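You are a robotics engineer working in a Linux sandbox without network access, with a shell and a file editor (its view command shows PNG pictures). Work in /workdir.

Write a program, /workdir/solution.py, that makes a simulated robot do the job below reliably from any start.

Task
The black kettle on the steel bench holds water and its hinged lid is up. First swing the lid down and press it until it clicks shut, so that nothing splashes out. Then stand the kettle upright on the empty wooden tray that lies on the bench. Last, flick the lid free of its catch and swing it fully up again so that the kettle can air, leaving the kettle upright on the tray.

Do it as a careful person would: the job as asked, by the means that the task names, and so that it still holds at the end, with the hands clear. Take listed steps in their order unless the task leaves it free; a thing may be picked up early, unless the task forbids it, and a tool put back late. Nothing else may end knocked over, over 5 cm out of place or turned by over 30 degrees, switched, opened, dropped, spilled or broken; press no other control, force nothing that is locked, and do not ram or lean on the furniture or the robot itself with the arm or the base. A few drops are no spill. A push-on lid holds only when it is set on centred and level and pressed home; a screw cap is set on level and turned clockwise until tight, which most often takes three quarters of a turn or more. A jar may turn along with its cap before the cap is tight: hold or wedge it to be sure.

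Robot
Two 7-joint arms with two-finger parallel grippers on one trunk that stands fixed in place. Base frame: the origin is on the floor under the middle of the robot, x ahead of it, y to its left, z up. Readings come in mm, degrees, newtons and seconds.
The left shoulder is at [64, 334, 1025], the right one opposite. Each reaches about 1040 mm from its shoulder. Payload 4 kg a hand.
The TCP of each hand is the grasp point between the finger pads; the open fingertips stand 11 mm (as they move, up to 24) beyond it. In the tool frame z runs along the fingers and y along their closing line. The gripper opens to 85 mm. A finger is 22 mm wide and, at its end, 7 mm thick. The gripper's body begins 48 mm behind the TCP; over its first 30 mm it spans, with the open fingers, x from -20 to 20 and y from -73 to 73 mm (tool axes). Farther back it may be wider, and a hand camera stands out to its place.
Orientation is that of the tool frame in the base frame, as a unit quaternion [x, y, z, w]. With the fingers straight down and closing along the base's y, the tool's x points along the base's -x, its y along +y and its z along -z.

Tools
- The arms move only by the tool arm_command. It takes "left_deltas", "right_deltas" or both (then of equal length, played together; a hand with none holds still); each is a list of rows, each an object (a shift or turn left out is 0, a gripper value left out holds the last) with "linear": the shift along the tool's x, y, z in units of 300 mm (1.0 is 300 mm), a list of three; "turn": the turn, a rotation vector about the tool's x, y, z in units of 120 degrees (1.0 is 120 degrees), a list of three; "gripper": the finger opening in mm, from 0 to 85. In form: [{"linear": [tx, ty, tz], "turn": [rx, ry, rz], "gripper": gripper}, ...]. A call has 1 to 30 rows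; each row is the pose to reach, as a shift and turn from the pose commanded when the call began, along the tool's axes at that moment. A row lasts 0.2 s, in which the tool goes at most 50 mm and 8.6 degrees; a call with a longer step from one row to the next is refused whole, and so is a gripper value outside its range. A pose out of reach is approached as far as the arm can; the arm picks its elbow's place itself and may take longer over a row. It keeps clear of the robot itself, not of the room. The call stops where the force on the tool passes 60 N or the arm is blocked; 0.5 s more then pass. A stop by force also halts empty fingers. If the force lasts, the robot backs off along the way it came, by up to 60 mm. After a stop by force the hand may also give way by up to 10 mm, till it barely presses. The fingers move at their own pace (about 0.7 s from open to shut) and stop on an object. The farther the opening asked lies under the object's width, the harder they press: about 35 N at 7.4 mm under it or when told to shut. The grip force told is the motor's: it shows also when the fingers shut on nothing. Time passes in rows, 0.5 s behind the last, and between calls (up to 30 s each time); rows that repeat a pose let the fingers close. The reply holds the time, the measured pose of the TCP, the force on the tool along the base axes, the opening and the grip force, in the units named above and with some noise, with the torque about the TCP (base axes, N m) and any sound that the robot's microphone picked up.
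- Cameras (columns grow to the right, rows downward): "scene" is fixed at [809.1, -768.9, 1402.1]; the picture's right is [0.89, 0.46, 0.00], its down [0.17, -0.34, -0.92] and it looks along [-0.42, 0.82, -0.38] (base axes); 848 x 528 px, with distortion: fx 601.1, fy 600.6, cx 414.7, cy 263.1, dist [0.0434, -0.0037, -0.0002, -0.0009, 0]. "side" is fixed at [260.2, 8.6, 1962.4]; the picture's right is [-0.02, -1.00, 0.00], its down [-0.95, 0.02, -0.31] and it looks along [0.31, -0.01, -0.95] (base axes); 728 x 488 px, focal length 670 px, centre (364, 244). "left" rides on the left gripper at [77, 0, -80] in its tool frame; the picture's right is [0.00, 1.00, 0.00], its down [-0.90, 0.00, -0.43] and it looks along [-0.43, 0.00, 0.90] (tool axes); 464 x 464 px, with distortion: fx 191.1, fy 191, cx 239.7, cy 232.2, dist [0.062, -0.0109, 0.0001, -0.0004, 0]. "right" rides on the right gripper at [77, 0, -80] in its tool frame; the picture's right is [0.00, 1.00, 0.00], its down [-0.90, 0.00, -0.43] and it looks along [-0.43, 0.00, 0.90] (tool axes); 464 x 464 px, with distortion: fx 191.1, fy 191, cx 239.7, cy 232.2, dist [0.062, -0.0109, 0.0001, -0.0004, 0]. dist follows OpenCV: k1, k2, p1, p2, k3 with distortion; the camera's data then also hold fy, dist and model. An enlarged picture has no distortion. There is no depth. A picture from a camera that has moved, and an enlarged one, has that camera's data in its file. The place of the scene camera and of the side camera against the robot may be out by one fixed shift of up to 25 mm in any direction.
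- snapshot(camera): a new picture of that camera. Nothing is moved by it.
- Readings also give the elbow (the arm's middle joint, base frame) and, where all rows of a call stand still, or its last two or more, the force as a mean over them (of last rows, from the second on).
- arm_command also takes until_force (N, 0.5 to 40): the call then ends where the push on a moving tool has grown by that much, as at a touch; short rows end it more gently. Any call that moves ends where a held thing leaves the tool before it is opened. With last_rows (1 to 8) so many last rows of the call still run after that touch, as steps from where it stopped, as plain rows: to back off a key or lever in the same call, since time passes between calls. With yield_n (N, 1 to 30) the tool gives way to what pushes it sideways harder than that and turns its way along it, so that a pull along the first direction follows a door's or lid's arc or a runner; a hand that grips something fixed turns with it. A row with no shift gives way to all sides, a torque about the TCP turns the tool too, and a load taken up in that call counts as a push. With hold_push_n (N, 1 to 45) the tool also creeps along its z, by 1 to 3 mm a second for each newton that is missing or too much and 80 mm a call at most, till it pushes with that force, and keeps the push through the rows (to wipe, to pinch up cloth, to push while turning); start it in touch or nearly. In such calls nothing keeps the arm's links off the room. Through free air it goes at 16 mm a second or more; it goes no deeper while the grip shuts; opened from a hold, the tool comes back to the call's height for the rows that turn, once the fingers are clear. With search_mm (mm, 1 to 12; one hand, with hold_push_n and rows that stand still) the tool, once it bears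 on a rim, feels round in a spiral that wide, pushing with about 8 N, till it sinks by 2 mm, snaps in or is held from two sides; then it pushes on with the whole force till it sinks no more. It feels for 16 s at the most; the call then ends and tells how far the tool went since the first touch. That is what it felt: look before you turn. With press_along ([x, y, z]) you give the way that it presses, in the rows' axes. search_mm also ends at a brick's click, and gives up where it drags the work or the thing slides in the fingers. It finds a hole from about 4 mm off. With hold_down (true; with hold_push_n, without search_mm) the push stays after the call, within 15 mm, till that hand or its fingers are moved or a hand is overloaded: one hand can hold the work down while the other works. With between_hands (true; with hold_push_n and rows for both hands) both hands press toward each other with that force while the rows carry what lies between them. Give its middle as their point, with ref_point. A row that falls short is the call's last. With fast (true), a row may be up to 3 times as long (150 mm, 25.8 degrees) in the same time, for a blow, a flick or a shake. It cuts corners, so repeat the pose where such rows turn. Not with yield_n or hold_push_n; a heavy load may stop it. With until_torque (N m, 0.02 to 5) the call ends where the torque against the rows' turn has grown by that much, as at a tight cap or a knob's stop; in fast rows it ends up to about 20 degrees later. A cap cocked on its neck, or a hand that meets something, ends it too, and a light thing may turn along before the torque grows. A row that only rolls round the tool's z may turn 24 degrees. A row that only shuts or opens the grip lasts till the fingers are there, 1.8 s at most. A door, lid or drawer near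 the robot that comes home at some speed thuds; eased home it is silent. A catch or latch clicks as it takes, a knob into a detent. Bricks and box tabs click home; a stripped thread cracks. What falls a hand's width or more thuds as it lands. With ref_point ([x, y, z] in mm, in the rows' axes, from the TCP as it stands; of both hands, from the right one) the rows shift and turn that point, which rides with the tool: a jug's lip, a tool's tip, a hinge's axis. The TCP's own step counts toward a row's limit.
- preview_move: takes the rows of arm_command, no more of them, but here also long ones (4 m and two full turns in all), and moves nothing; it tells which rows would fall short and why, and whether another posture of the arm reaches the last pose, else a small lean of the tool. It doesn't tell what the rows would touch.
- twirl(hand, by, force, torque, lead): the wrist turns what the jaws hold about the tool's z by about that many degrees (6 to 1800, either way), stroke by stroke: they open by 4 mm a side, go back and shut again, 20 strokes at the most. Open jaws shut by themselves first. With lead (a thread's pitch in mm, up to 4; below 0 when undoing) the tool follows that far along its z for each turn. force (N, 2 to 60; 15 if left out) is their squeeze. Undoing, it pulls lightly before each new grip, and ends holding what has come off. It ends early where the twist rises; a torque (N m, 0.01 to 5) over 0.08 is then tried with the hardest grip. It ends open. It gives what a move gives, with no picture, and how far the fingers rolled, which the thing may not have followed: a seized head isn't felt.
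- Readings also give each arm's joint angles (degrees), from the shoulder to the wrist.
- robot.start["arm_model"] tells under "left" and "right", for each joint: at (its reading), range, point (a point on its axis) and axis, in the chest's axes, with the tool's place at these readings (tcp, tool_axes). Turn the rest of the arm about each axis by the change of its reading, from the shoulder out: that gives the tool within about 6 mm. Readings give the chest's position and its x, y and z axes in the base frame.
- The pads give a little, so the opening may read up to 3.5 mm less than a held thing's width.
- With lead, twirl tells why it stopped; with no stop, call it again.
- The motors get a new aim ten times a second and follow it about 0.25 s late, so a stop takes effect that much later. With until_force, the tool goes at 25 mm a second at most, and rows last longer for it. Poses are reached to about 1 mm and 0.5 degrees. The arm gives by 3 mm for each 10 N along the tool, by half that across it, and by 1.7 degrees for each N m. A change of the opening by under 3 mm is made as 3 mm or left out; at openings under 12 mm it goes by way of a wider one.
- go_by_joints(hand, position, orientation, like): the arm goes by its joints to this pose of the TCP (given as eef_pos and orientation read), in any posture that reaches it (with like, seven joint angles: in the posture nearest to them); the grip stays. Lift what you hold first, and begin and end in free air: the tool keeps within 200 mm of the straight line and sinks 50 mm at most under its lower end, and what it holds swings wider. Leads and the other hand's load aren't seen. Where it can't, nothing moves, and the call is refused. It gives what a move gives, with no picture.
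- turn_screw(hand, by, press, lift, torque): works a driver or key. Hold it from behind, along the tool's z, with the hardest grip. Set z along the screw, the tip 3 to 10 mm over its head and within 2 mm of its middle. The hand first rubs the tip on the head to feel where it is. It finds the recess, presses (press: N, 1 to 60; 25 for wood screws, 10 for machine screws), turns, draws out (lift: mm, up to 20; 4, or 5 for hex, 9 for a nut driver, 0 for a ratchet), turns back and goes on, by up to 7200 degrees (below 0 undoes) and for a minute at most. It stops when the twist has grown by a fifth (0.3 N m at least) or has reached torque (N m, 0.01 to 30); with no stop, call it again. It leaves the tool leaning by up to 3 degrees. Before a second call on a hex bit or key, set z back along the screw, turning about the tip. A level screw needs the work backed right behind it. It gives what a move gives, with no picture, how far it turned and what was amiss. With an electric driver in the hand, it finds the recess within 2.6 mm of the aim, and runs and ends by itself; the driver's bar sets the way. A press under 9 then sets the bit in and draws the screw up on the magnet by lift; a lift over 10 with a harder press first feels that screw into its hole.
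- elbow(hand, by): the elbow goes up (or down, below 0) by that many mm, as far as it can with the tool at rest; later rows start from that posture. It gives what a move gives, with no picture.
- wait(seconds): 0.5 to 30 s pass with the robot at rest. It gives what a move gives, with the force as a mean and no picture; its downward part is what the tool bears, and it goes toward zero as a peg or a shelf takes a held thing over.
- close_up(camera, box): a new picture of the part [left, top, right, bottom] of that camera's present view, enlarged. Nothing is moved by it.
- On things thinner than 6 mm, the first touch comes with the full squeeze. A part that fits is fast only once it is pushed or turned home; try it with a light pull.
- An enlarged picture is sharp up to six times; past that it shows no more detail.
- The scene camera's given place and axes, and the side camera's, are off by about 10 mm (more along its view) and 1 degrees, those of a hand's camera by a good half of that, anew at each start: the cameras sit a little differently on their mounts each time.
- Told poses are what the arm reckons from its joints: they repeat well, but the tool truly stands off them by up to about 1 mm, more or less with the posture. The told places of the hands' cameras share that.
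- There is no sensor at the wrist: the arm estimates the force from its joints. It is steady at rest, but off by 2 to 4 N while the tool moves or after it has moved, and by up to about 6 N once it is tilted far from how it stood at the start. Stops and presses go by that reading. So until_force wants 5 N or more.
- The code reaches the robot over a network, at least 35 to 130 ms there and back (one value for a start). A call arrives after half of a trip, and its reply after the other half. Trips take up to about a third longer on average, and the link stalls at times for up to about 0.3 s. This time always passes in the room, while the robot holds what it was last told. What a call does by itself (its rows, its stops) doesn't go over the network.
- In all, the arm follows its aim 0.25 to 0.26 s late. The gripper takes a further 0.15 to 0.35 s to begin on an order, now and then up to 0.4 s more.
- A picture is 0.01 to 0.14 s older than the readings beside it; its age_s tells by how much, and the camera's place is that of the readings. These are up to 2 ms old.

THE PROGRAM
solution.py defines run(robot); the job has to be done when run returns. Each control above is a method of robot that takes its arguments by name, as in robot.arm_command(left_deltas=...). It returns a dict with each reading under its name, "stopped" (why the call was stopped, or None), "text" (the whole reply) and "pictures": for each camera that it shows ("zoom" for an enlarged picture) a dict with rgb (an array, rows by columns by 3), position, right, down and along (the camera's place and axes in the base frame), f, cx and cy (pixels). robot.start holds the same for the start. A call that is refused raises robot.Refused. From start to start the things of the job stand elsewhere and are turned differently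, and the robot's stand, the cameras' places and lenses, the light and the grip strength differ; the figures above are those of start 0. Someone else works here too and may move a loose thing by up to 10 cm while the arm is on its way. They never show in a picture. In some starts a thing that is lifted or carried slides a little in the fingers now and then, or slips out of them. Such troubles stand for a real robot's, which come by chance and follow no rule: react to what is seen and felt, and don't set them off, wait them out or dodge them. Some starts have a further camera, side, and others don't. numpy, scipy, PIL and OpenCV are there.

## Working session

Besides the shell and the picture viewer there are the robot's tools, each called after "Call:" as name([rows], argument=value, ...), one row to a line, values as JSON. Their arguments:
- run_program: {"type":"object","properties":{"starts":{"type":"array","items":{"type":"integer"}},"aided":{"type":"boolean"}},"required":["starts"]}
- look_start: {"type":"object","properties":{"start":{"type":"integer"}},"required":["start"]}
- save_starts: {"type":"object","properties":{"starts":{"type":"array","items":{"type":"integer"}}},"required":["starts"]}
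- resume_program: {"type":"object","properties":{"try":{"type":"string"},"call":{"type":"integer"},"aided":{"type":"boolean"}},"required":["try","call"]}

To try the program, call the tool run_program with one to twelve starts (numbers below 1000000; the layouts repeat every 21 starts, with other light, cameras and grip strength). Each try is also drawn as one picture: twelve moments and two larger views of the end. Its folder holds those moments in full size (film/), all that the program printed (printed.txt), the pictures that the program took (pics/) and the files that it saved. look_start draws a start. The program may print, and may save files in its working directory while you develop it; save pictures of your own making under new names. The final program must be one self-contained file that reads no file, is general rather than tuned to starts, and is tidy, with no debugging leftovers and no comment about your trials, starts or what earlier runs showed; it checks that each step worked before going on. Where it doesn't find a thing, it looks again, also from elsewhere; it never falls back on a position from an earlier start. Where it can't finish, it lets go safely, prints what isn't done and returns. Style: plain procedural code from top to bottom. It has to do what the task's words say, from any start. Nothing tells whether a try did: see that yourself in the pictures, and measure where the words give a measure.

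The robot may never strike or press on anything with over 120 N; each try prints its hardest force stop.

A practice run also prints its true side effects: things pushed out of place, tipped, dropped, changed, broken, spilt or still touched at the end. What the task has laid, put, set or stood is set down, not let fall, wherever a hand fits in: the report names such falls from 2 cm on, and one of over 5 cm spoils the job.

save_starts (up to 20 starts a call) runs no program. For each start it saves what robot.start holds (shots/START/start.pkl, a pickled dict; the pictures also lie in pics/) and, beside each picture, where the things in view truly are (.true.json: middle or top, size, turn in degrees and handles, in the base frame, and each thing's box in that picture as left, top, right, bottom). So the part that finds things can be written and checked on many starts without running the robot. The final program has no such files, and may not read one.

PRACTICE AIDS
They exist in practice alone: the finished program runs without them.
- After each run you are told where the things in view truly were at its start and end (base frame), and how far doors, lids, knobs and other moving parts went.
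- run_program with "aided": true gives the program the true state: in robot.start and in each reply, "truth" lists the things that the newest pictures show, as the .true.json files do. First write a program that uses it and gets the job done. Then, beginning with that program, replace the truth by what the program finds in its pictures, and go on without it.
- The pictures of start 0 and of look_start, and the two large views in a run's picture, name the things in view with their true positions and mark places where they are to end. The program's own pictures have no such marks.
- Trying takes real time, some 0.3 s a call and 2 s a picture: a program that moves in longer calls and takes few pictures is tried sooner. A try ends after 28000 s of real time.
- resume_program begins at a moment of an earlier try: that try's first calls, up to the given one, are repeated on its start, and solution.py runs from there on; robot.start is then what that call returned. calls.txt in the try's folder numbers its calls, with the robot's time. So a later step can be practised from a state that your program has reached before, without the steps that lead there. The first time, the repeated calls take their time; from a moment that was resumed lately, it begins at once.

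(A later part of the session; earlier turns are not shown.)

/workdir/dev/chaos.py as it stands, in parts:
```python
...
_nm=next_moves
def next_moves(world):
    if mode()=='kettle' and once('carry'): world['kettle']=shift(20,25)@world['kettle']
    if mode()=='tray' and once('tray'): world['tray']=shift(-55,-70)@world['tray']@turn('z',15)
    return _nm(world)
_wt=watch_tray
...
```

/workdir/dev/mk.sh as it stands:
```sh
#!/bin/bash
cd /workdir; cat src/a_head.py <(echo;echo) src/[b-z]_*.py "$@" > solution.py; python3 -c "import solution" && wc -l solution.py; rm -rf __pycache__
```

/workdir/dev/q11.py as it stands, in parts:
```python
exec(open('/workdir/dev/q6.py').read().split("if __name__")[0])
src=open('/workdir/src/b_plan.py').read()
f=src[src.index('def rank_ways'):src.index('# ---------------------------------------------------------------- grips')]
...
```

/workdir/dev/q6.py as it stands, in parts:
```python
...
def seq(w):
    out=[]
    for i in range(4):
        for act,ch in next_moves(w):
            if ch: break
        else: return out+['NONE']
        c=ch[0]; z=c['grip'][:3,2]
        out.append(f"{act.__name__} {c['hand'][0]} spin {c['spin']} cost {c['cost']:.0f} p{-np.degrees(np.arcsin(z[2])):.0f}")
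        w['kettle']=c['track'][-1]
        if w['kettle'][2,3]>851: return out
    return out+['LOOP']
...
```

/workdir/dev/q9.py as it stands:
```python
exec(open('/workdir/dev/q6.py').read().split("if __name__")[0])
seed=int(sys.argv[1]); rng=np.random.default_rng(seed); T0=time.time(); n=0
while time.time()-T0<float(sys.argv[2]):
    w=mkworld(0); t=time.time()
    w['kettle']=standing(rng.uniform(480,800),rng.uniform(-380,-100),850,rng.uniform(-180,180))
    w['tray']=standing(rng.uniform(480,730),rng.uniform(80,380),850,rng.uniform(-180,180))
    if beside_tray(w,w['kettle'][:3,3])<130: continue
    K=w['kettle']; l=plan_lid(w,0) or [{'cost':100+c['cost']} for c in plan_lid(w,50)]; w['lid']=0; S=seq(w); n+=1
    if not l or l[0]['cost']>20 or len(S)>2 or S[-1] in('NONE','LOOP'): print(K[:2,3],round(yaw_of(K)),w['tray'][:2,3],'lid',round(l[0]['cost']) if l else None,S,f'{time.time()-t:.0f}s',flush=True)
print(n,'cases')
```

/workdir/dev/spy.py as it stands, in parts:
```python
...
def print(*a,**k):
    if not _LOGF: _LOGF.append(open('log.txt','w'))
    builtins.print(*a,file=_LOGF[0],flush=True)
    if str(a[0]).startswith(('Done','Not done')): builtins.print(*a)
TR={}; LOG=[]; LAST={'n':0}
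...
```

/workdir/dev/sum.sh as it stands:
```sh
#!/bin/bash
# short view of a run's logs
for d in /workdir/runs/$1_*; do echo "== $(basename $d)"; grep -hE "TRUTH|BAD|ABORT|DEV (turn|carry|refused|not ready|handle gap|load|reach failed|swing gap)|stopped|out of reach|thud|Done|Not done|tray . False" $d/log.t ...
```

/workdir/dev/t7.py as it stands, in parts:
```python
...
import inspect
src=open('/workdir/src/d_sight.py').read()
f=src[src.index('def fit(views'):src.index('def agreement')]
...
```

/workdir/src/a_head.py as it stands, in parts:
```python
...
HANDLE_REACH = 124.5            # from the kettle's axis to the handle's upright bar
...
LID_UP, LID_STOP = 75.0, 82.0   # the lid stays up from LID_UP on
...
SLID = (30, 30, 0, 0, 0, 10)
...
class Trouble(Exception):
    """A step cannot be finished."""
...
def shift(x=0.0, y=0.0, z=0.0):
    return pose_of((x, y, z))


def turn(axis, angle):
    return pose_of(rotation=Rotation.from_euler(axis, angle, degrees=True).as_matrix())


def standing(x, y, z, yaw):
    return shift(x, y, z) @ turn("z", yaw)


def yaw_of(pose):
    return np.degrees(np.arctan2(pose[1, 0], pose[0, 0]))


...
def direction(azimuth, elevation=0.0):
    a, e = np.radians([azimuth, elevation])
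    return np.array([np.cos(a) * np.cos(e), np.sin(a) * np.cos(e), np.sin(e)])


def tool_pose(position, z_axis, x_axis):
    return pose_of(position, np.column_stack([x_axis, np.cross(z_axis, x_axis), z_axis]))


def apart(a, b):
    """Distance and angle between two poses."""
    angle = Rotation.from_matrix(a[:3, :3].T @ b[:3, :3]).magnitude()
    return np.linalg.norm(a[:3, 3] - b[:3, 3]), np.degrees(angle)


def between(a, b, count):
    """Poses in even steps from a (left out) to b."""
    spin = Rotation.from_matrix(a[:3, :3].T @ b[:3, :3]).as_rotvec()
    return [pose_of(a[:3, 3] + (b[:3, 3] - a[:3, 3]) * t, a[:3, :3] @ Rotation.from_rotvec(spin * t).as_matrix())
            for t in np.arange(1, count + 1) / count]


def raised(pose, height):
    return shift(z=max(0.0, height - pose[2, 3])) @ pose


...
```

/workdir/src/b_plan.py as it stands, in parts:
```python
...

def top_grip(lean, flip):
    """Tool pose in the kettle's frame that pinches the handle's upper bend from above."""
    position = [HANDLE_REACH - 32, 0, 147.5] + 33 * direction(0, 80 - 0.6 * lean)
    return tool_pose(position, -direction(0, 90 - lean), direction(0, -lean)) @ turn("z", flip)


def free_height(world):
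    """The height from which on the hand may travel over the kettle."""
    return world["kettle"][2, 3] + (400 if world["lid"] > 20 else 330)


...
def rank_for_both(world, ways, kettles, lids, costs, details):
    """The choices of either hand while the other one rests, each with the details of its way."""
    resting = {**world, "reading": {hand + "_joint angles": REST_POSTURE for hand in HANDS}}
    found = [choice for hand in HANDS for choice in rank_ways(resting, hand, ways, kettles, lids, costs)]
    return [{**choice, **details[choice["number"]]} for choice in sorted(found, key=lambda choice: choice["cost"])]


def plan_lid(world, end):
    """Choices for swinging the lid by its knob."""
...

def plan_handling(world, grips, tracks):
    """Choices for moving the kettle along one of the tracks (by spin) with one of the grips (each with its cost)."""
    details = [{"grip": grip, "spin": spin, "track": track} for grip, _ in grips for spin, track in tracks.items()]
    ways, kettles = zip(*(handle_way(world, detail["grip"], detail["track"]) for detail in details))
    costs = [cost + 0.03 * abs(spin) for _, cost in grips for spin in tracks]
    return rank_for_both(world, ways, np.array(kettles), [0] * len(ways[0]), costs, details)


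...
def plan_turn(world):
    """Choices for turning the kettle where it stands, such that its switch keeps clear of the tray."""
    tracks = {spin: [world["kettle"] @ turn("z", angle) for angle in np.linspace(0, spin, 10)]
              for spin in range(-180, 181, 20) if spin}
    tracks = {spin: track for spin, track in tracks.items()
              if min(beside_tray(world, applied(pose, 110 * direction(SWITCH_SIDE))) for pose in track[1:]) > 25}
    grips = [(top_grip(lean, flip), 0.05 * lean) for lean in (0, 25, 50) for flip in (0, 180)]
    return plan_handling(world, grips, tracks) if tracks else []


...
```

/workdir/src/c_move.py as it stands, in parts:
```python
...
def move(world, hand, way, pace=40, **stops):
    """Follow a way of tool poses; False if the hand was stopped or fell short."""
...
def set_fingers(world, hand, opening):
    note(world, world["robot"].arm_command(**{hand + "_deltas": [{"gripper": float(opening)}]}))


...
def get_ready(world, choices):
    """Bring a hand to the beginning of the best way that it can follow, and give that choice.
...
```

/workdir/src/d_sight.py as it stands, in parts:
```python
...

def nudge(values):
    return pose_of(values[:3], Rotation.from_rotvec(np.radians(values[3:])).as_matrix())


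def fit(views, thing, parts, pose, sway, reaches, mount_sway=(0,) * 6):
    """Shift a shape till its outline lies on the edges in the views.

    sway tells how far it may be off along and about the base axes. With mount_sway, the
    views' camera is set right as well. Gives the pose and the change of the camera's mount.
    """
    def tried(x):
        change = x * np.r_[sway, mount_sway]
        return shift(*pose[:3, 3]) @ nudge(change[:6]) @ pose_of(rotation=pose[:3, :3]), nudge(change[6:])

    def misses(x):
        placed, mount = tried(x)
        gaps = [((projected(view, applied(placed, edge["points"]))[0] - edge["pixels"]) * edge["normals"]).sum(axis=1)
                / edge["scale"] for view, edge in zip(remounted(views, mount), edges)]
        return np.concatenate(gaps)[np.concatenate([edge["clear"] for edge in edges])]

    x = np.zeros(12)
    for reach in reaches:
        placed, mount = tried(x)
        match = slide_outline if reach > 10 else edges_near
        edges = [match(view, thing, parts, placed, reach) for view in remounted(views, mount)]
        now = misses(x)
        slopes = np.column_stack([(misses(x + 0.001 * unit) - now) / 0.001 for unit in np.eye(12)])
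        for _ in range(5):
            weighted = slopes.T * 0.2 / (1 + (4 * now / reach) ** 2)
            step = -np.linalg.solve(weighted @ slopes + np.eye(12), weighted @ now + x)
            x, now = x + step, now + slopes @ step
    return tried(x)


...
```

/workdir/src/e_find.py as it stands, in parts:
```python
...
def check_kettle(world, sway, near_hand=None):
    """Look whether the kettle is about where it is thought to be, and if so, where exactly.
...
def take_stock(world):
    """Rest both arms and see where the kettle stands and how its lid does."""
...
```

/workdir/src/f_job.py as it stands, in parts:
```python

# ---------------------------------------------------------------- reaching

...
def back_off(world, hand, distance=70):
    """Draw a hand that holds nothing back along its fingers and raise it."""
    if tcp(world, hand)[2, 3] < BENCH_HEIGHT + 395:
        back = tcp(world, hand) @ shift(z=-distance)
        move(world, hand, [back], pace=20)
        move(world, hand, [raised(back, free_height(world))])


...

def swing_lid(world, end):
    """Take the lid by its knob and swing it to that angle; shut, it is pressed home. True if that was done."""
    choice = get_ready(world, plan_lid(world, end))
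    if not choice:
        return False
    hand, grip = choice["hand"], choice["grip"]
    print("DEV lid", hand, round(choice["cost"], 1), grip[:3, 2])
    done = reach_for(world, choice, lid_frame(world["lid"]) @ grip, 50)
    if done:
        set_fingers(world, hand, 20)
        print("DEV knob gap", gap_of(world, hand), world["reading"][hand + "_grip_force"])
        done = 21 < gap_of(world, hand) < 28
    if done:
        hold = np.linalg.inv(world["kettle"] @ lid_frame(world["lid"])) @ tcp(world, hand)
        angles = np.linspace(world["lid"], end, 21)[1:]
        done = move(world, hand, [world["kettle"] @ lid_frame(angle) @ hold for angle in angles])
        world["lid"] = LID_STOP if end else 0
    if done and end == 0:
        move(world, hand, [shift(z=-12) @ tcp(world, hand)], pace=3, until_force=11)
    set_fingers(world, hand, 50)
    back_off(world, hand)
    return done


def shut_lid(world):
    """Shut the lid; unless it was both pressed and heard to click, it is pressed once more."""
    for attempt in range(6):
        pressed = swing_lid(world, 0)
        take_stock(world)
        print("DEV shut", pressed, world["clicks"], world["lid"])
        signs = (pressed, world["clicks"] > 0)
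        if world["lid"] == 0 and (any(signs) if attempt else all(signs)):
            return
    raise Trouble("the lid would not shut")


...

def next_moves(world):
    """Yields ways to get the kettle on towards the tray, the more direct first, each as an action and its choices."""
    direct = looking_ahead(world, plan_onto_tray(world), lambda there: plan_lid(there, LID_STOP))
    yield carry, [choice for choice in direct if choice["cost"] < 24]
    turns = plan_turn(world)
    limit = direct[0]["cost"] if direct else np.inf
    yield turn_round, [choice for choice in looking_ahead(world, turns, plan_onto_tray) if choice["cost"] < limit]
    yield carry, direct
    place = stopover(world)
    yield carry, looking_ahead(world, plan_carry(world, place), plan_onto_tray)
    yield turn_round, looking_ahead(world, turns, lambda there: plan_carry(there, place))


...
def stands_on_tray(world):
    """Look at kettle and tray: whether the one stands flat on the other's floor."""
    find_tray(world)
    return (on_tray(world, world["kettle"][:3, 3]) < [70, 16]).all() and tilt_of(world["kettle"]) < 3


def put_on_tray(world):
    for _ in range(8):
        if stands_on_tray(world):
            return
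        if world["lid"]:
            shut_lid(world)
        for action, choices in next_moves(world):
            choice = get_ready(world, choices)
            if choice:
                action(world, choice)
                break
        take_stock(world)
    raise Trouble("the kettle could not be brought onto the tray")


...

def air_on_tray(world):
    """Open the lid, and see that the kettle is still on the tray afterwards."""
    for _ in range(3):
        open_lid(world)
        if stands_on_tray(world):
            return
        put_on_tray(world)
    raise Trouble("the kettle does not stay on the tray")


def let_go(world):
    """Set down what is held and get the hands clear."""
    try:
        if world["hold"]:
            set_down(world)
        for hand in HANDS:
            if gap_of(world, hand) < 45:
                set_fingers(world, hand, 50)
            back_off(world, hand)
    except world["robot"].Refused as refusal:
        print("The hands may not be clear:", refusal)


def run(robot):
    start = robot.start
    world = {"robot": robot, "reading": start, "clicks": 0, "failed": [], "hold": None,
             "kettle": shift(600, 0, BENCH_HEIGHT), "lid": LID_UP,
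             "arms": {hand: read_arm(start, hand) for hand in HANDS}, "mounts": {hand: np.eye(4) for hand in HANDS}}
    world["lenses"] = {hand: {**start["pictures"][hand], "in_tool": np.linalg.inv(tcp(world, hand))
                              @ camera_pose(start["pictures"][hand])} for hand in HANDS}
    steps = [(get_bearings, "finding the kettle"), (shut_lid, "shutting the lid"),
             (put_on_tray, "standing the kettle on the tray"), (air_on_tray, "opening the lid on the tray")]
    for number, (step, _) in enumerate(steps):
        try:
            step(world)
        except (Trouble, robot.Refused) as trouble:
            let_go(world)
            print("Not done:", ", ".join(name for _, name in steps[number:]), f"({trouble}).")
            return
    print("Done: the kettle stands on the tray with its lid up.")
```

```bash
cd /workdir && python3 - <<'EOF'
def sub(f,a,b):
    s=open(f).read(); assert s.count(a)==1,(f,a,s.count(a)); open(f,'w').write(s.replace(a,b))
def subfn(f,name,nxt,new):
    s=open(f).read(); i=s.index('def '+name+'('); j=s.index(nxt,i) if nxt else len(s); open(f,'w').write(s[:i]+new+s[j:])
subfn('src/b_plan.py','top_grip','def free_height','''def top_grip(lean, slant, flip):
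    """Tool pose in the kettle's frame that pinches the handle's upper bend, leaning outwards and slanting sideways."""
    bend = 80 - 0.6 * abs(lean)
    place = nudge(np.r_[[HANDLE_REACH - 32, 0, 147.5] + 33 * direction(0, bend), slant * direction(0, bend - 90)])
    return place @ tool_pose((0, 0, 0), -direction(0, 90 - lean), direction(0, -lean)) @ turn("z", flip)


''')
sub('src/b_plan.py','''    grips = [(top_grip(lean, flip), 0.05 * lean) for lean in (0, 25, 50) for flip in (0, 180)]
''','''    grips = [(top_grip(lean, slant, flip), 0.05 * abs(lean) + 0.15 * abs(slant) + 0.1 * max(0, -lean))
             for lean in (-45, -25, 0, 25, 50) for slant in (-45, -25, 0, 25, 45) for flip in (0, 180)]
''')
sub('src/b_plan.py','''def plan_handling(''','''def plan_tipping(world):
    """Choices for tipping the raised lid over with the fingertips, which hook over its edge beside the knob."""
    grips = [tool_pose([80, 0, 282] + 20 * direction(180, elevation), -direction(180, elevation),
                       direction(180, elevation + 90)) @ turn("z", flip)
             for elevation in (35, 45, 55, 70, 85) for flip in (0, 180)]
    ways = []
    for grip in grips:
        behind, tipped = world["kettle"] @ grip, world["kettle"] @ shift(x=-70) @ grip
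        high = raised(behind, free_height(world))
        ways.append([high, *between(high, behind, 3), tipped, raised(tipped, free_height(world))])
    return rank_for_both(world, ways, world["kettle"], [0] * len(ways[0]), [0] * len(ways), [{"grip": grip} for grip in grips])


def plan_handling(''')
s=open('src/d_sight.py').read(); i=s.index('def nudge('); j=s.index('def fit(views'); nd=s[i:j]; open('src/d_sight.py','w').write(s[:i]+s[j:])
sub('src/a_head.py','def standing(',nd.replace('def nudge(values):\n','def nudge(values):\n    """The pose for a shift and a rotation vector, six values in all."""\n')+'def standing(')
sub('src/f_job.py','def next_moves(world):','def next_moves(world, attempt):')
sub('src/f_job.py','choice["cost"] < 24]','choice["cost"] < 24 + 8 * attempt]')
sub('dev/q6.py','next_moves(w)','next_moves(w,i)')
sub('dev/chaos.py','def next_moves(world):','def next_moves(world,a):')
sub('dev/chaos.py','_nm(world)','_nm(world,a)')
sub('dev/q9.py','plan_lid(w,50)','plan_tipping(w)')
sub('dev/q9.py',"l[0]['cost']>20","20<l[0]['cost']<100")
EOF
(OMP_NUM_THREADS=1 python3 dev/q9.py 1 520 > /tmp/m1.txt &  OMP_NUM_THREADS=1 python3 dev/q9.py 2 520 > /tmp/m2.txt; wait); cat /tmp/m1.txt /tmp/m2.txt
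```

```text
[ 787.7 -177.1] 15 [549.2 128.2] lid 103 ['NONE'] 1s
[ 766.3 -261.6] 32 [486.1 282. ] lid 10 ['turn_round r spin 40 cost 33 p58', 'turn_round r spin 80 cost 22 p46', 'carry r spin 0 cost 13 p20'] 7s
[ 755.6 -174.9] 37 [551.9 314.8] lid 6 ['NONE'] 1s
[ 785.3 -157. ] 62 [691.3 361.6] lid 4 ['turn_round l spin 60 cost 22 p40', 'turn_round r spin 80 cost 34 p55', 'carry l spin 0 cost 28 p10'] 10s
136 cases
[ 720.1 -219.1] 42 [606.6 369.4] lid 4 ['turn_round l spin 40 cost 21 p46', 'turn_round r spin 100 cost 32 p40', 'carry l spin 0 cost 22 p20'] 10s
[ 784.5 -337. ] 6 [649.4 228. ] lid 103 ['NONE'] 1s
[ 700.5 -350.9] 13 [729.3 248.9] lid 102 ['turn_round r spin 40 cost 21 p58', 'carry r spin 40 cost 28 p10', 'carry l spin 30 cost 19 p20'] 15s
[ 799.2 -369.6] -28 [656.9 299.5] lid 104 ['NONE'] 1s
[ 757.  -371.6] -15 [572.1 332.4] lid 103 ['NONE'] 1s
135 cases
```

```bash
cd /workdir && python3 - <<'EOF'
def sub(f,a,b):
    s=open(f).read(); assert s.count(a)==1,(f,a,s.count(a)); open(f,'w').write(s.replace(a,b))
def subfn(f,name,nxt,new):
    s=open(f).read(); i=s.index('def '+name+'('); j=s.index(nxt,i) if nxt else len(s); open(f,'w').write(s[:i]+new+s[j:])
sub('src/f_job.py','''def swing_lid(world, end):
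    """Take the lid by its knob and swing it to that angle; shut, it is pressed home. True if that was done."""
    choice = get_ready(world, plan_lid(world, end))
    if not choice:
        return False
''','''def swing_lid(world, choice, end):
    """Take the lid by its knob and swing it to that angle; shut, it is pressed home. True if that was done."""
''')
subfn('src/f_job.py','shut_lid','# ------','''def tip_lid(world):
    """Tip the raised lid over with the fingertips, so that it swings down."""
    choice, planned = get_ready(world, plan_tipping(world)), world["kettle"]
    if choice:
        hand = choice["hand"]
        print("DEV turn TIP", hand, choice["grip"][:3, 2])
        set_fingers(world, hand, 50)
        if check_kettle(world, SLID) and max(apart(world["kettle"], planned)) < 7:
            move(world, hand, choice["way"][1:], pace=10)
            world["lid"] = 0
        back_off(world, hand)


def shut_lid(world):
    """Shut the lid; unless it was both pressed and heard to click, it is pressed once more."""
    world["clicks"] = 0
    for _ in range(6):
        was_up = world["lid"] > 0
        choice = get_ready(world, plan_lid(world, 0))
        pressed = bool(choice) and swing_lid(world, choice, 0)
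        if was_up and not choice:
            tip_lid(world)
        take_stock(world)
        print("DEV shut", pressed, world["clicks"], world["lid"])
        signs = (pressed, world["clicks"] > 0)
        if world["lid"] == 0 and (all(signs) if was_up else any(signs)):
            return
    raise Trouble("the lid would not shut")


''')
subfn('src/f_job.py','put_on_tray','# ------','''def move_on(world, attempt):
    """With its lid shut, move the kettle on towards the tray's middle."""
    if world["lid"]:
        shut_lid(world)
    for action, choices in next_moves(world, attempt):
        choice = get_ready(world, choices)
        if choice:
            action(world, choice)
            break
    take_stock(world)


def put_on_tray(world):
    for attempt in range(8):
        if stands_on_tray(world):
            return
        move_on(world, attempt)
    if not stands_on_tray(world):
        raise Trouble("the kettle could not be brought onto the tray")


''')
subfn('src/f_job.py','air_on_tray','def let_go','''def open_on_tray(world):
    """Swing the lid fully up, and see that the kettle still stands on the tray."""
    for attempt in range(6):
        choice = get_ready(world, plan_lid(world, LID_STOP + 1))
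        if choice:
            swing_lid(world, choice, LID_STOP + 1)
            take_stock(world)
        else:
            move_on(world, attempt)
        put_on_tray(world)
        if world["lid"] == LID_STOP:
            return
    raise Trouble("the lid would not open fully")


''')
sub('src/f_job.py','(air_on_tray,','(open_on_tray,')
EOF
cat > dev/chaos.py <<'EOF'


MODES={(487,271):'tip',(502,160):'tip',(574,262):'drop2',(587,151):'drop3',(575,195):'slant 0 45',(632,157):'slant -45 0',(524,306):'slant -45 25',(561,162):'slant 25 45',(678,358):'slant -25 45'}
ST={'n':0}
def mode():
    if 'mode' not in ST and 'wood tray' in TR:
        t=TR['wood tray']['top']; ST['mode']=MODES.get((round(t[0]),round(t[1])),''); print('DEV carry MODE',ST['mode'])
    return ST.get('mode','')
def once(k):
    if k in ST: return False
    ST[k]=1; print('DEV carry CHAOS',k); return True
_pl=plan_lid
def plan_lid(world,end):
    if mode()=='tip' and world['lid'] and not end: return []
    return _pl(world,end)
_nm=next_moves
def next_moves(world,a):
    if mode().startswith('slant') and once('slant'):
        l,s=map(int,mode().split()[1:])
        G=[top_grip(l,k*s,f) for k in(1,-1) for f in(0,180)]
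        C=[c for c in plan_turn(world) if any(np.allclose(c['grip'],g) for g in G)]
        C.sort(key=lambda c:c['cost']-0.2*min(abs(c['spin']),90)); ST['K']=world['kettle']
        print('DEV turn from',world['kettle'][:2,3],yaw_of(world['kettle']))
        yield turn_round,C
    yield from _nm(world,a)
_wt=watch_tray
def watch_tray(world,hand):
    r=_wt(world,hand)
    if mode()=='rim' and once('rim'): world['tray']=world['tray']@shift(0,35)
    if mode()=='rim2' and once('rim'): world['tray']=world['tray']@shift(0,-95)
    return r
_hw=hangs_well
def hangs_well(world):
    ST['n']+=1
    if mode()=='drop%d'%ST['n'] and once('drop'): set_fingers(world,world['hold']['hand'],85); set_fingers(world,world['hold']['hand'],42)
    return _hw(world)
EOF
dev/mk.sh dev/spy.py dev/chaos.py
```

```text
1455 solution.py
```

Call:
run_program(starts=[8,11,16,2,10,5,6,18,9], aided=true)

```text
start 8: the program ran to its end; ended at 232 s after 155 calls; force stops 0; side effects: none; picture: runs/023_start8/film.png
truly, at the start (base frame, mm): kettle lid middle [560.0, -162.0, 1105.0], turned to 74.9 degrees (shut 0.0, open 82.0); kettle middle [545.0, -160.0, 948.0], turned -9.0 degrees; wood tray top [487.0, 271.0, 856.0], turned -106.0 degrees; kettle switch middle [553.0, -259.0, 872.0], turned to 0.0 degrees (shut 0.0, open 14.0)
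truly, at the end (base frame, mm): kettle lid middle [539.0, 261.0, 1112.0], turned to 82.0 degrees (shut 0.0, open 82.0); kettle middle [518.0, 263.0, 954.0], turned -8.0 degrees; wood tray top [487.0, 271.0, 856.0], turned -106.0 degrees
truly, parts that move: kettle lid turns from 0 (shut) to 82 (open) degrees: 74.9 at the start, -0 to 82 on the way, 82 at the end; kettle switch turns from 0 (shut) to 14 (open) degrees: 0 at the start, 0 to 0 on the way, 0 at the end; middle bench drawer slides from 0 (shut) to 340 (open) mm: 0 at the start, 0 to 0 on the way, 0 at the end; right box clip turns from 0 (shut) to 198 (open) degrees: 197 at the start, 197 to 197 on the way, 197 at the end; left box clip turns from 0 (shut) to 198 (open) degrees: 197 at the start, 197 to 197 on the way, 197 at the end
Done: the kettle stands on the tray with its lid up.

start 11: the program ran to its end; ended at 209 s after 150 calls; force stops 0; side effects: none; picture: runs/023_start11/film.png
truly, at the start (base frame, mm): kettle lid middle [598.0, -270.0, 1105.0], turned to 74.9 degrees (shut 0.0, open 82.0); kettle middle [583.0, -265.0, 948.0], turned -20.0 degrees; wood tray top [502.0, 160.0, 856.0], turned 0.0 degrees; wooden tray middle [502.0, 160.0, 861.0], turned 0.0 degrees
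truly, at the end (base frame, mm): kettle lid middle [554.0, 150.0, 1112.0], turned to 81.8 degrees (shut 0.0, open 82.0); kettle middle [532.0, 153.0, 954.0], turned -9.0 degrees; wood tray top [502.0, 160.0, 856.0], turned 0.0 degrees
truly, parts that move: kettle lid turns from 0 (shut) to 82 (open) degrees: 74.9 at the start, -0 to 82 on the way, 81.8 at the end; kettle switch turns from 0 (shut) to 14 (open) degrees: 0 at the start, 0 to 0 on the way, 0 at the end; middle bench drawer slides from 0 (shut) to 340 (open) mm: 0 at the start, 0 to 0 on the way, 0 at the end; right box clip turns from 0 (shut) to 198 (open) degrees: 197 at the start, 197 to 197 on the way, 197 at the end; left box clip turns from 0 (shut) to 198 (open) degrees: 197 at the start, 197 to 197 on the way, 197 at the end
Done: the kettle stands on the tray with its lid up.

start 16: the program ran to its end; ended at 298 s after 205 calls; force stops 0; side effects: none; picture: runs/023_start16/film.png
truly, at the start (base frame, mm): kettle lid middle [697.0, -337.0, 1105.0], turned to 74.9 degrees (shut 0.0, open 82.0); kettle middle [694.0, -322.0, 948.0], turned -84.0 degrees; wood tray top [574.0, 262.0, 856.0], turned -103.0 degrees; kettle switch middle [601.0, -357.0, 872.0], turned to 0.0 degrees (shut 0.0, open 14.0)
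truly, at the end (base frame, mm): kettle lid middle [592.0, 213.0, 1112.0], turned to 81.9 degrees (shut 0.0, open 82.0); kettle middle [586.0, 234.0, 954.0], turned -75.0 degrees; wood tray top [574.0, 262.0, 856.0], turned -103.0 degrees
truly, parts that move: kettle lid turns from 0 (shut) to 82 (open) degrees: 74.9 at the start, -0 to 82 on the way, 81.9 at the end; kettle switch turns from 0 (shut) to 14 (open) degrees: 0 at the start, 0 to 0 on the way, 0 at the end; middle bench drawer slides from 0 (shut) to 340 (open) mm: 0 at the start, 0 to 0 on the way, 0 at the end; right bench drawer slides from 0 (shut) to 340 (open) mm: 0 at the start, 0 to 0 on the way, 0 at the end
Done: the kettle stands on the tray with its lid up.

start 2: the program ran to its end; ended at 274 s after 203 calls; force stops 0; side effects: spilled 8 ml or g; something was spilt; picture: runs/023_start2/film.png
truly, at the start (base frame, mm): kettle lid middle [587.0, -211.0, 1105.0], turned to 74.9 degrees (shut 0.0, open 82.0); kettle middle [602.0, -211.0, 948.0], turned 177.0 degrees; wood tray top [587.0, 151.0, 856.0], turned 22.0 degrees; wooden tray middle [587.0, 151.0, 861.0], turned 22.0 degrees
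truly, at the end (base frame, mm): kettle lid middle [528.0, 153.0, 1112.0], turned to 82.0 degrees (shut 0.0, open 82.0); kettle middle [549.0, 160.0, 954.0], turned -163.0 degrees; wood tray top [577.0, 166.0, 856.0], turned 18.0 degrees
truly, parts that move: kettle lid turns from 0 (shut) to 82 (open) degrees: 74.9 at the start, -0 to 82 on the way, 82 at the end; kettle switch turns from 0 (shut) to 14 (open) degrees: 0 at the start, 0 to 0 on the way, 0 at the end; middle bench drawer slides from 0 (shut) to 340 (open) mm: 0 at the start, 0 to 0 on the way, 0 at the end; right box clip turns from 0 (shut) to 198 (open) degrees: 197 at the start, 197 to 197 on the way, 197 at the end; left bench drawer slides from 0 (shut) to 340 (open) mm: 0 at the start, 0 to 0 on the way, 0 at the end; left box clip turns from 0 (shut) to 198 (open) degrees: 197 at the start, 197 to 197 on the way, 197 at the end
Done: the kettle stands on the tray with its lid up.

start 10: the program ran to its end; ended at 228 s after 164 calls; force stops 0; side effects: none; picture: runs/023_start10/film.png
truly, at the start (base frame, mm): kettle lid middle [637.0, -293.0, 1105.0], turned to 74.9 degrees (shut 0.0, open 82.0); kettle middle [632.0, -279.0, 948.0], turned -71.0 degrees; wood tray top [575.0, 195.0, 856.0], turned -10.0 degrees; kettle switch middle [548.0, -332.0, 872.0], turned to 0.0 degrees (shut 0.0, open 14.0)
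truly, at the end (base frame, mm): kettle lid middle [621.0, 168.0, 1112.0], turned to 82.0 degrees (shut 0.0, open 82.0); kettle middle [602.0, 178.0, 954.0], turned -29.0 degrees; wood tray top [575.0, 195.0, 856.0], turned -10.0 degrees
truly, parts that move: kettle lid turns from 0 (shut) to 82 (open) degrees: 74.9 at the start, -0 to 82 on the way, 82 at the end; kettle switch turns from 0 (shut) to 14 (open) degrees: 0 at the start, 0 to 0 on the way, 0 at the end; middle bench drawer slides from 0 (shut) to 340 (open) mm: 0 at the start, 0 to 0 on the way, 0 at the end; right box clip turns from 0 (shut) to 198 (open) degrees: 197 at the start, 197 to 197 on the way, 197 at the end; right bench drawer slides from 0 (shut) to 340 (open) mm: 0 at the start, 0 to 0 on the way, 0 at the end; left box clip turns from 0 (shut) to 198 (open) degrees: 197 at the start, 197 to 197 on the way, 197 at the end
Done: the kettle stands on the tray with its lid up.

start 5: the program ran to its end; ended at 233 s after 164 calls; force stops 0; side effects: none; picture: runs/023_start5/film.png
truly, at the start (base frame, mm): kettle lid middle [631.0, -290.0, 1105.0], turned to 74.9 degrees (shut 0.0, open 82.0); kettle middle [633.0, -275.0, 948.0], turned -101.0 degrees; wood tray top [632.0, 157.0, 856.0], turned 67.0 degrees; kettle switch middle [534.0, -281.0, 872.0], turned to 0.0 degrees (shut 0.0, open 14.0)
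truly, at the end (base frame, mm): kettle lid middle [659.0, 112.0, 1112.0], turned to 82.0 degrees (shut 0.0, open 82.0); kettle middle [647.0, 131.0, 954.0], turned -59.0 degrees; wood tray top [632.0, 157.0, 856.0], turned 67.0 degrees
truly, parts that move: kettle lid turns from 0 (shut) to 82 (open) degrees: 74.9 at the start, -0 to 82 on the way, 82 at the end; kettle switch turns from 0 (shut) to 14 (open) degrees: 0 at the start, 0 to 0 on the way, 0 at the end; middle bench drawer slides from 0 (shut) to 340 (open) mm: 0 at the start, 0 to 0 on the way, 0 at the end; right box clip turns from 0 (shut) to 198 (open) degrees: 197 at the start, 197 to 197 on the way, 197 at the end; left box clip turns from 0 (shut) to 198 (open) degrees: 197 at the start, 197 to 197 on the way, 197 at the end
Done: the kettle stands on the tray with its lid up.

start 6: the program ran to its end; ended at 205 s after 140 calls; force stops 0; side effects: none; picture: runs/023_start6/film.png
truly, at the start (base frame, mm): kettle lid middle [609.0, -142.0, 1105.0], turned to 74.9 degrees (shut 0.0, open 82.0); kettle middle [597.0, -133.0, 948.0], turned -39.0 degrees; wood tray top [524.0, 306.0, 856.0], turned -17.0 degrees; kettle switch middle [556.0, -223.0, 872.0], turned to 0.0 degrees (shut 0.0, open 14.0)
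truly, at the end (base frame, mm): kettle lid middle [564.0, 271.0, 1112.0], turned to 81.7 degrees (shut 0.0, open 82.0); kettle middle [547.0, 284.0, 954.0], turned -39.0 degrees; wood tray top [524.0, 306.0, 856.0], turned -17.0 degrees
truly, parts that move: kettle lid turns from 0 (shut) to 82 (open) degrees: 74.9 at the start, -0 to 81.7 on the way, 81.7 at the end; kettle switch turns from 0 (shut) to 14 (open) degrees: 0 at the start, 0 to 0 on the way, 0 at the end; right box clip turns from 0 (shut) to 198 (open) degrees: 197 at the start, 197 to 197 on the way, 197 at the end; middle bench drawer slides from 0 (shut) to 340 (open) mm: 0 at the start, 0 to 0 on the way, 0 at the end; left box clip turns from 0 (shut) to 198 (open) degrees: 197 at the start, 197 to 197 on the way, 197 at the end
Done: the kettle stands on the tray with its lid up.

start 18: the program ran to its end; ended at 265 s after 173 calls; force stops 0; side effects: none; picture: runs/023_start18/film.png
truly, at the start (base frame, mm): kettle lid middle [721.0, -294.0, 1105.0], turned to 74.9 degrees (shut 0.0, open 82.0); kettle middle [730.0, -282.0, 948.0], turned -129.0 degrees; wood tray top [561.0, 162.0, 856.0], turned -100.0 degrees
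truly, at the end (base frame, mm): kettle lid middle [543.0, 113.0, 1112.0], turned to 82.0 degrees (shut 0.0, open 82.0); kettle middle [550.0, 134.0, 954.0], turned -110.0 degrees; wood tray top [561.0, 162.0, 856.0], turned -101.0 degrees
truly, parts that move: kettle lid turns from 0 (shut) to 82 (open) degrees: 74.9 at the start, -0 to 82 on the way, 82 at the end; kettle switch turns from 0 (shut) to 14 (open) degrees: 0 at the start, 0 to 0 on the way, 0 at the end; right box clip turns from 0 (shut) to 198 (open) degrees: 197 at the start, 197 to 197 on the way, 197 at the end; right bench drawer slides from 0 (shut) to 340 (open) mm: 0 at the start, 0 to 0 on the way, 0 at the end; middle bench drawer slides from 0 (shut) to 340 (open) mm: 0 at the start, 0 to 0 on the way, 0 at the end
Done: the kettle stands on the tray with its lid up.

start 9: the program ran to its end; ended at 222 s after 164 calls; force stops 0; side effects: none; picture: runs/023_start9/film.png
truly, at the start (base frame, mm): kettle lid middle [632.0, -175.0, 1105.0], turned to 74.9 degrees (shut 0.0, open 82.0); kettle middle [619.0, -167.0, 948.0], turned -34.0 degrees; wood tray top [678.0, 358.0, 856.0], turned -77.0 degrees
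truly, at the end (base frame, mm): kettle lid middle [714.0, 398.0, 1112.0], turned to 82.0 degrees (shut 0.0, open 82.0); kettle middle [699.0, 382.0, 954.0], turned 45.0 degrees; wood tray top [678.0, 358.0, 856.0], turned -77.0 degrees
truly, parts that move: kettle lid turns from 0 (shut) to 82 (open) degrees: 74.9 at the start, 0 to 82 on the way, 82 at the end; kettle switch turns from 0 (shut) to 14 (open) degrees: 0 at the start, 0 to 0 on the way, 0 at the end; middle bench drawer slides from 0 (shut) to 340 (open) mm: 0 at the start, 0 to 0 on the way, 0 at the end; right box clip turns from 0 (shut) to 198 (open) degrees: 197 at the start, 197 to 197 on the way, 197 at the end; left box clip turns from 0 (shut) to 198 (open) degrees: 197 at the start, 197 to 197 on the way, 197 at the end; left bench drawer slides from 0 (shut) to 340 (open) mm: 0 at the start, 0 to 0 on the way, 0 at the end
Done: the kettle stands on the tray with its lid up.
```

```bash
cd /workdir && sed -i 's/reach failed|swing gap)/reach failed|swing gap|shut|top gap)/' dev/sum.sh; dev/sum.sh 023 130 | grep -v "DEV load.* \[ *[0-7]\.[0-9 ] .*True" | grep -v "DEV load.*True \[ *[0-7]\.[0-9 ] "; sed -n '/CHAOS drop/,+45p' runs/023_start2/log.txt | cut -c1-120
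```

```text
== 023_start10
DEV carry MODE slant 0 45
DEV shut True 1 0
DEV carry CHAOS slant
DEV turn from [ 620.6 -250.4] -70.31216908221761
DEV turn right 20 10.4 [ 0.1  0.7 -0.7]
DEV top gap 26.8 39.1
   TRUTH 83 kettle [634.0, -280.0, 948.0] -70.0 -> [644.0, -275.0, 948.0] -51.0 0
DEV carry right 20 13.4 [ 0.   0.9 -0.3] [573.2 194.  856. ]
DEV handle gap 47.2 19.8
Done: the kettle stands on the tray with its lid up.
== 023_start11
DEV carry MODE tip
DEV swing gap 32
DEV turn TIP right [ 0.6 -0.  -0.8]
DEV shut False 1 0
DEV shut True 1 0
DEV carry right 10 8.0 [ 0.   1.  -0.2] [502.6 160.3 856. ]
DEV handle gap 46.8 28.4
Done: the kettle stands on the tray with its lid up.
== 023_start16
DEV carry MODE drop2
DEV shut True 1 0
DEV carry right 20 18.0 [ 0.   0.9 -0.3] [574.5 264.2 856. ]
DEV handle gap 48.1 11.9
DEV carry CHAOS drop
  93 check b BAD 0.33/1206 err [-16.5  23.4  13.5] 29.4 tilt 3/19 lid -0.0
DEV load 2.2 gap 46.8 False [0. 0.] z 43 strain [56.1]
DEV ABORT
   TRUTH 96 kettle [664.0, -93.0, 969.0] -104.0 -> [620.0, -125.0, 979.0] -119.0 22
   TRUTH 97 kettle [620.0, -125.0, 979.0] -119.0 -> [542.0, -180.0, 948.0] -154.0 0
  101 take_ b BAD 0.29/1869 err [ 69.7 113.    0. ] 48.6 tilt 0/0 lid -0.0
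DEV carry left 80 17.1 [ 0.   0.9 -0.3] [574.5 264.1 856. ]
DEV handle gap 48.3 15.4
DEV ABORT
Done: the kettle stands on the tray with its lid up.
== 023_start18
DEV carry MODE slant 25 45
DEV refused right [ -56.4   21.6  -61.6   63.7  -17.3   74.9 -149.4] [ -51.3   24.4  -20.8  106.4 -101.5   74.5  104.4]
DEV shut True 1 0
DEV carry CHAOS slant
DEV turn from [ 749.5 -262.5] -130.55909082256923
DEV turn right 20 12.3 [-0.3  0.7 -0.6]
DEV top gap 26.4 38.5
   TRUTH 89 kettle [731.0, -284.0, 948.0] -128.0 -> [742.0, -290.0, 948.0] -110.0 0
DEV carry right 0 16.7 [ 0.   0.9 -0.3] [559.7 162.2 856. ]
DEV handle gap 47.6 21.7
DEV swing gap 18
Done: the kettle stands on the tray with its lid up.
== 023_start2
DEV carry MODE drop3
DEV shut True 1 0
DEV carry left 0 10.9 [ 0.   0.9 -0.3] [585.6 153.7 856. ]
DEV handle gap 46.7 22.6
DEV carry CHAOS drop
DEV load 9.9 gap 48.4 True [14.9  5.2] z 25 strain [67.5]
DEV ABORT
   TRUTH 122 kettle [550.0, 149.0, 955.0] 170.0 -> [543.0, 191.0, 967.0] 155.0 8
   TRUTH 122 wood tray [587.0, 151.0, 856.0] 22.0 -> [577.0, 166.0, 856.0] 18.0 0
   TRUTH 123 kettle [543.0, 191.0, 967.0] 155.0 -> [538.0, 199.0, 1132.0] 156.0 13
   TRUTH 124 kettle [538.0, 199.0, 1132.0] 156.0 -> [430.0, 444.0, 948.0] -164.0 0
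   >> 124 182.7 ['heard: thud']
  127 take_ b BAD 0.20/1800 err [ 153.1 -339.5    6. ] 89.7 tilt 0/0 lid -0.0
DEV carry left 0 15.0 [ 0.   0.9 -0.3] [575.3 169.7 856. ]
DEV handle gap 47.6 20.2
Done: the kettle stands on the tray with its lid up.
== 023_start5
DEV carry MODE slant -45 0
DEV shut True 1 0
DEV carry CHAOS slant
DEV turn from [ 635.2 -239.3] -99.09458914970627
DEV turn right 40 14.6 [ 0.   0.4 -0.9]
DEV top gap 25.0 42.9
   TRUTH 83 kettle [633.0, -275.0, 948.0] -100.0 -> [655.0, -271.0, 948.0] -61.0 0
DEV carry right 0 11.3 [ 0.   0.9 -0.3] [629.8 155.1 856. ]
DEV handle gap 46.4 27.6
Done: the kettle stands on the tray with its lid up.
== 023_start6
DEV carry MODE slant -45 25
DEV shut True 1 0
DEV carry CHAOS slant
DEV turn from [ 573.1 -113.6] -39.022199446277824
DEV carry right 0 15.6 [ 0.   0.9 -0.3] [524.  306.5 856. ]
DEV handle gap 46.0 24.6
Done: the kettle stands on the tray with its lid up.
== 023_start8
DEV not ready left 4.6 [-68.5  -1.9 -76.3  78.6 -33.1  90.4 -21.6]
DEV carry MODE tip
DEV turn TIP right [ 0.3 -0.  -0.9]
DEV shut False 1 0
DEV shut True 1 0
DEV carry right 0 13.9 [ 0.   1.  -0.2] [485.4 269.9 856. ]
DEV handle gap 48.1 14.7
Done: the kettle stands on the tray with its lid up.
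== 023_start9
DEV carry MODE slant -25 45
DEV shut True 1 0
DEV carry CHAOS slant
DEV turn from [ 592.1 -148. ] -33.72772843908426
DEV turn right 60 18.4 [ 0.4  0.  -0.9]
DEV top gap 24.2 37.9
   TRUTH 83 kettle [619.0, -167.0, 948.0] -34.0 -> [622.0, -134.0, 948.0] 25.0 0
DEV carry left 20 14.1 [ 0.  -0.9 -0.3] [676.1 358.6 856. ]
DEV handle gap 46.8 24.7
DEV load 12.8 gap 46.8 True [3. 1.] z 51 strain [82.8]
Done: the kettle stands on the tray with its lid up.
DEV carry CHAOS drop
  99 check b ok 0.80/1455 err [ 1.8  0.  -0.2] 2.1 tilt 4/4 lid -0.0
DEV load 9.9 gap 48.4 True [14.9  5.2] z 25 strain [67.5]
DEV ABORT
DEV down 10.0
DEV down 8.9
DEV down 9.3
DEV down 9.1
DEV down 9.8
DEV down 9.9
DEV down 8.6
DEV down 8.2
DEV down 4.3
DEV down 4.6
DEV down 2.6
   TRUTH 122 kettle [550.0, 149.0, 955.0] 170.0 -> [543.0, 191.0, 967.0] 155.0 8
   TRUTH 122 wood tray [587.0, 151.0, 856.0] 22.0 -> [577.0, 166.0, 856.0] 18.0 0
   TRUTH 123 kettle [543.0, 191.0, 967.0] 155.0 -> [538.0, 199.0, 1132.0] 156.0 13
   TRUTH 124 kettle [538.0, 199.0, 1132.0] 156.0 -> [430.0, 444.0, 948.0] -164.0 0
   >> 124 182.7 ['heard: thud']
DEV swung left [-0.4 -0.2 -0.5  0.4 -0.1 -0.4  0.1]
DEV lean 105 err [ 156.4 -340.8    2.5] 91.4 tilt 4/0 lid -0.0
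  127 take_ b BAD 0.20/1800 err [ 153.1 -339.5    6. ] 89.7 tilt 0/0 lid -0.0
DEV lean 78 err [2.  2.2 0.9] -0.4 tilt 0/0 lid -0.0
  131 find_ b ok 0.86/2259 err [2.1 2.4 0. ] -0.5 tilt 0/0 lid -0.0
DEV tray 1.0 774
  132 tray l True [-1.7  3.7]
DEV swung left [-0.   0.  -0.   0.1  0.2 -0.2 -0.2]
DEV carry left 0 15.0 [ 0.   0.9 -0.3] [575.3 169.7 856. ]
  138 check b ok 0.81/1791 err [1.8 2.4 0. ] -1.3 tilt 0/0 lid -0.0
  141 check b ok 0.83/2034 err [1.7 1.5 0. ] -0.5 tilt 0/0 lid -0.0
  144 check b ok 0.85/2502 err [1.6 1.3 0. ] -0.9 tilt 0/0 lid -0.0
DEV near err [0.1 0.7 0. ] -0.8 tilt 0/0 lid -0.0
  147 check b ok 0.85/1983 err [1.9 1.4 0. ] -0.0 tilt 0/0 lid -0.0
DEV near err [0.8 0.3 0. ] -0.2 tilt 0/0 lid -0.0
DEV handle gap 47.6 20.2
  154 check b ok 0.85/1485 err [1.9 0.7 2.4] 0.3 tilt 2/2 lid -0.0
DEV load 15.9 gap 47.6 True [2.7 0.4] z 52 strain [84.5]
  158 check b ok 0.89/1542 err [2.2 1.2 2.2] 0.7 tilt 0/0 lid -0.0
DEV load 15.3 gap 47.6 True [1.4 0.5] z 45 strain [58.4]
  162 check b ok 0.87/1488 err [1.3 0.3 1.8] -0.4 tilt 0/0 lid -0.0
DEV load 16.1 gap 47.6 True [1.1 0.2] z 46 strain [46.]
DEV tray 1.0 513
  163 tray r True [4.2 2.2]
  166 check b ok 0.86/1482 err [1.4 0.4 1.9] -0.3 tilt 0/0 lid -0.0
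DEV load 16.1 gap 47.6 True [0.2 0.1] z 46 strain [46.]
```

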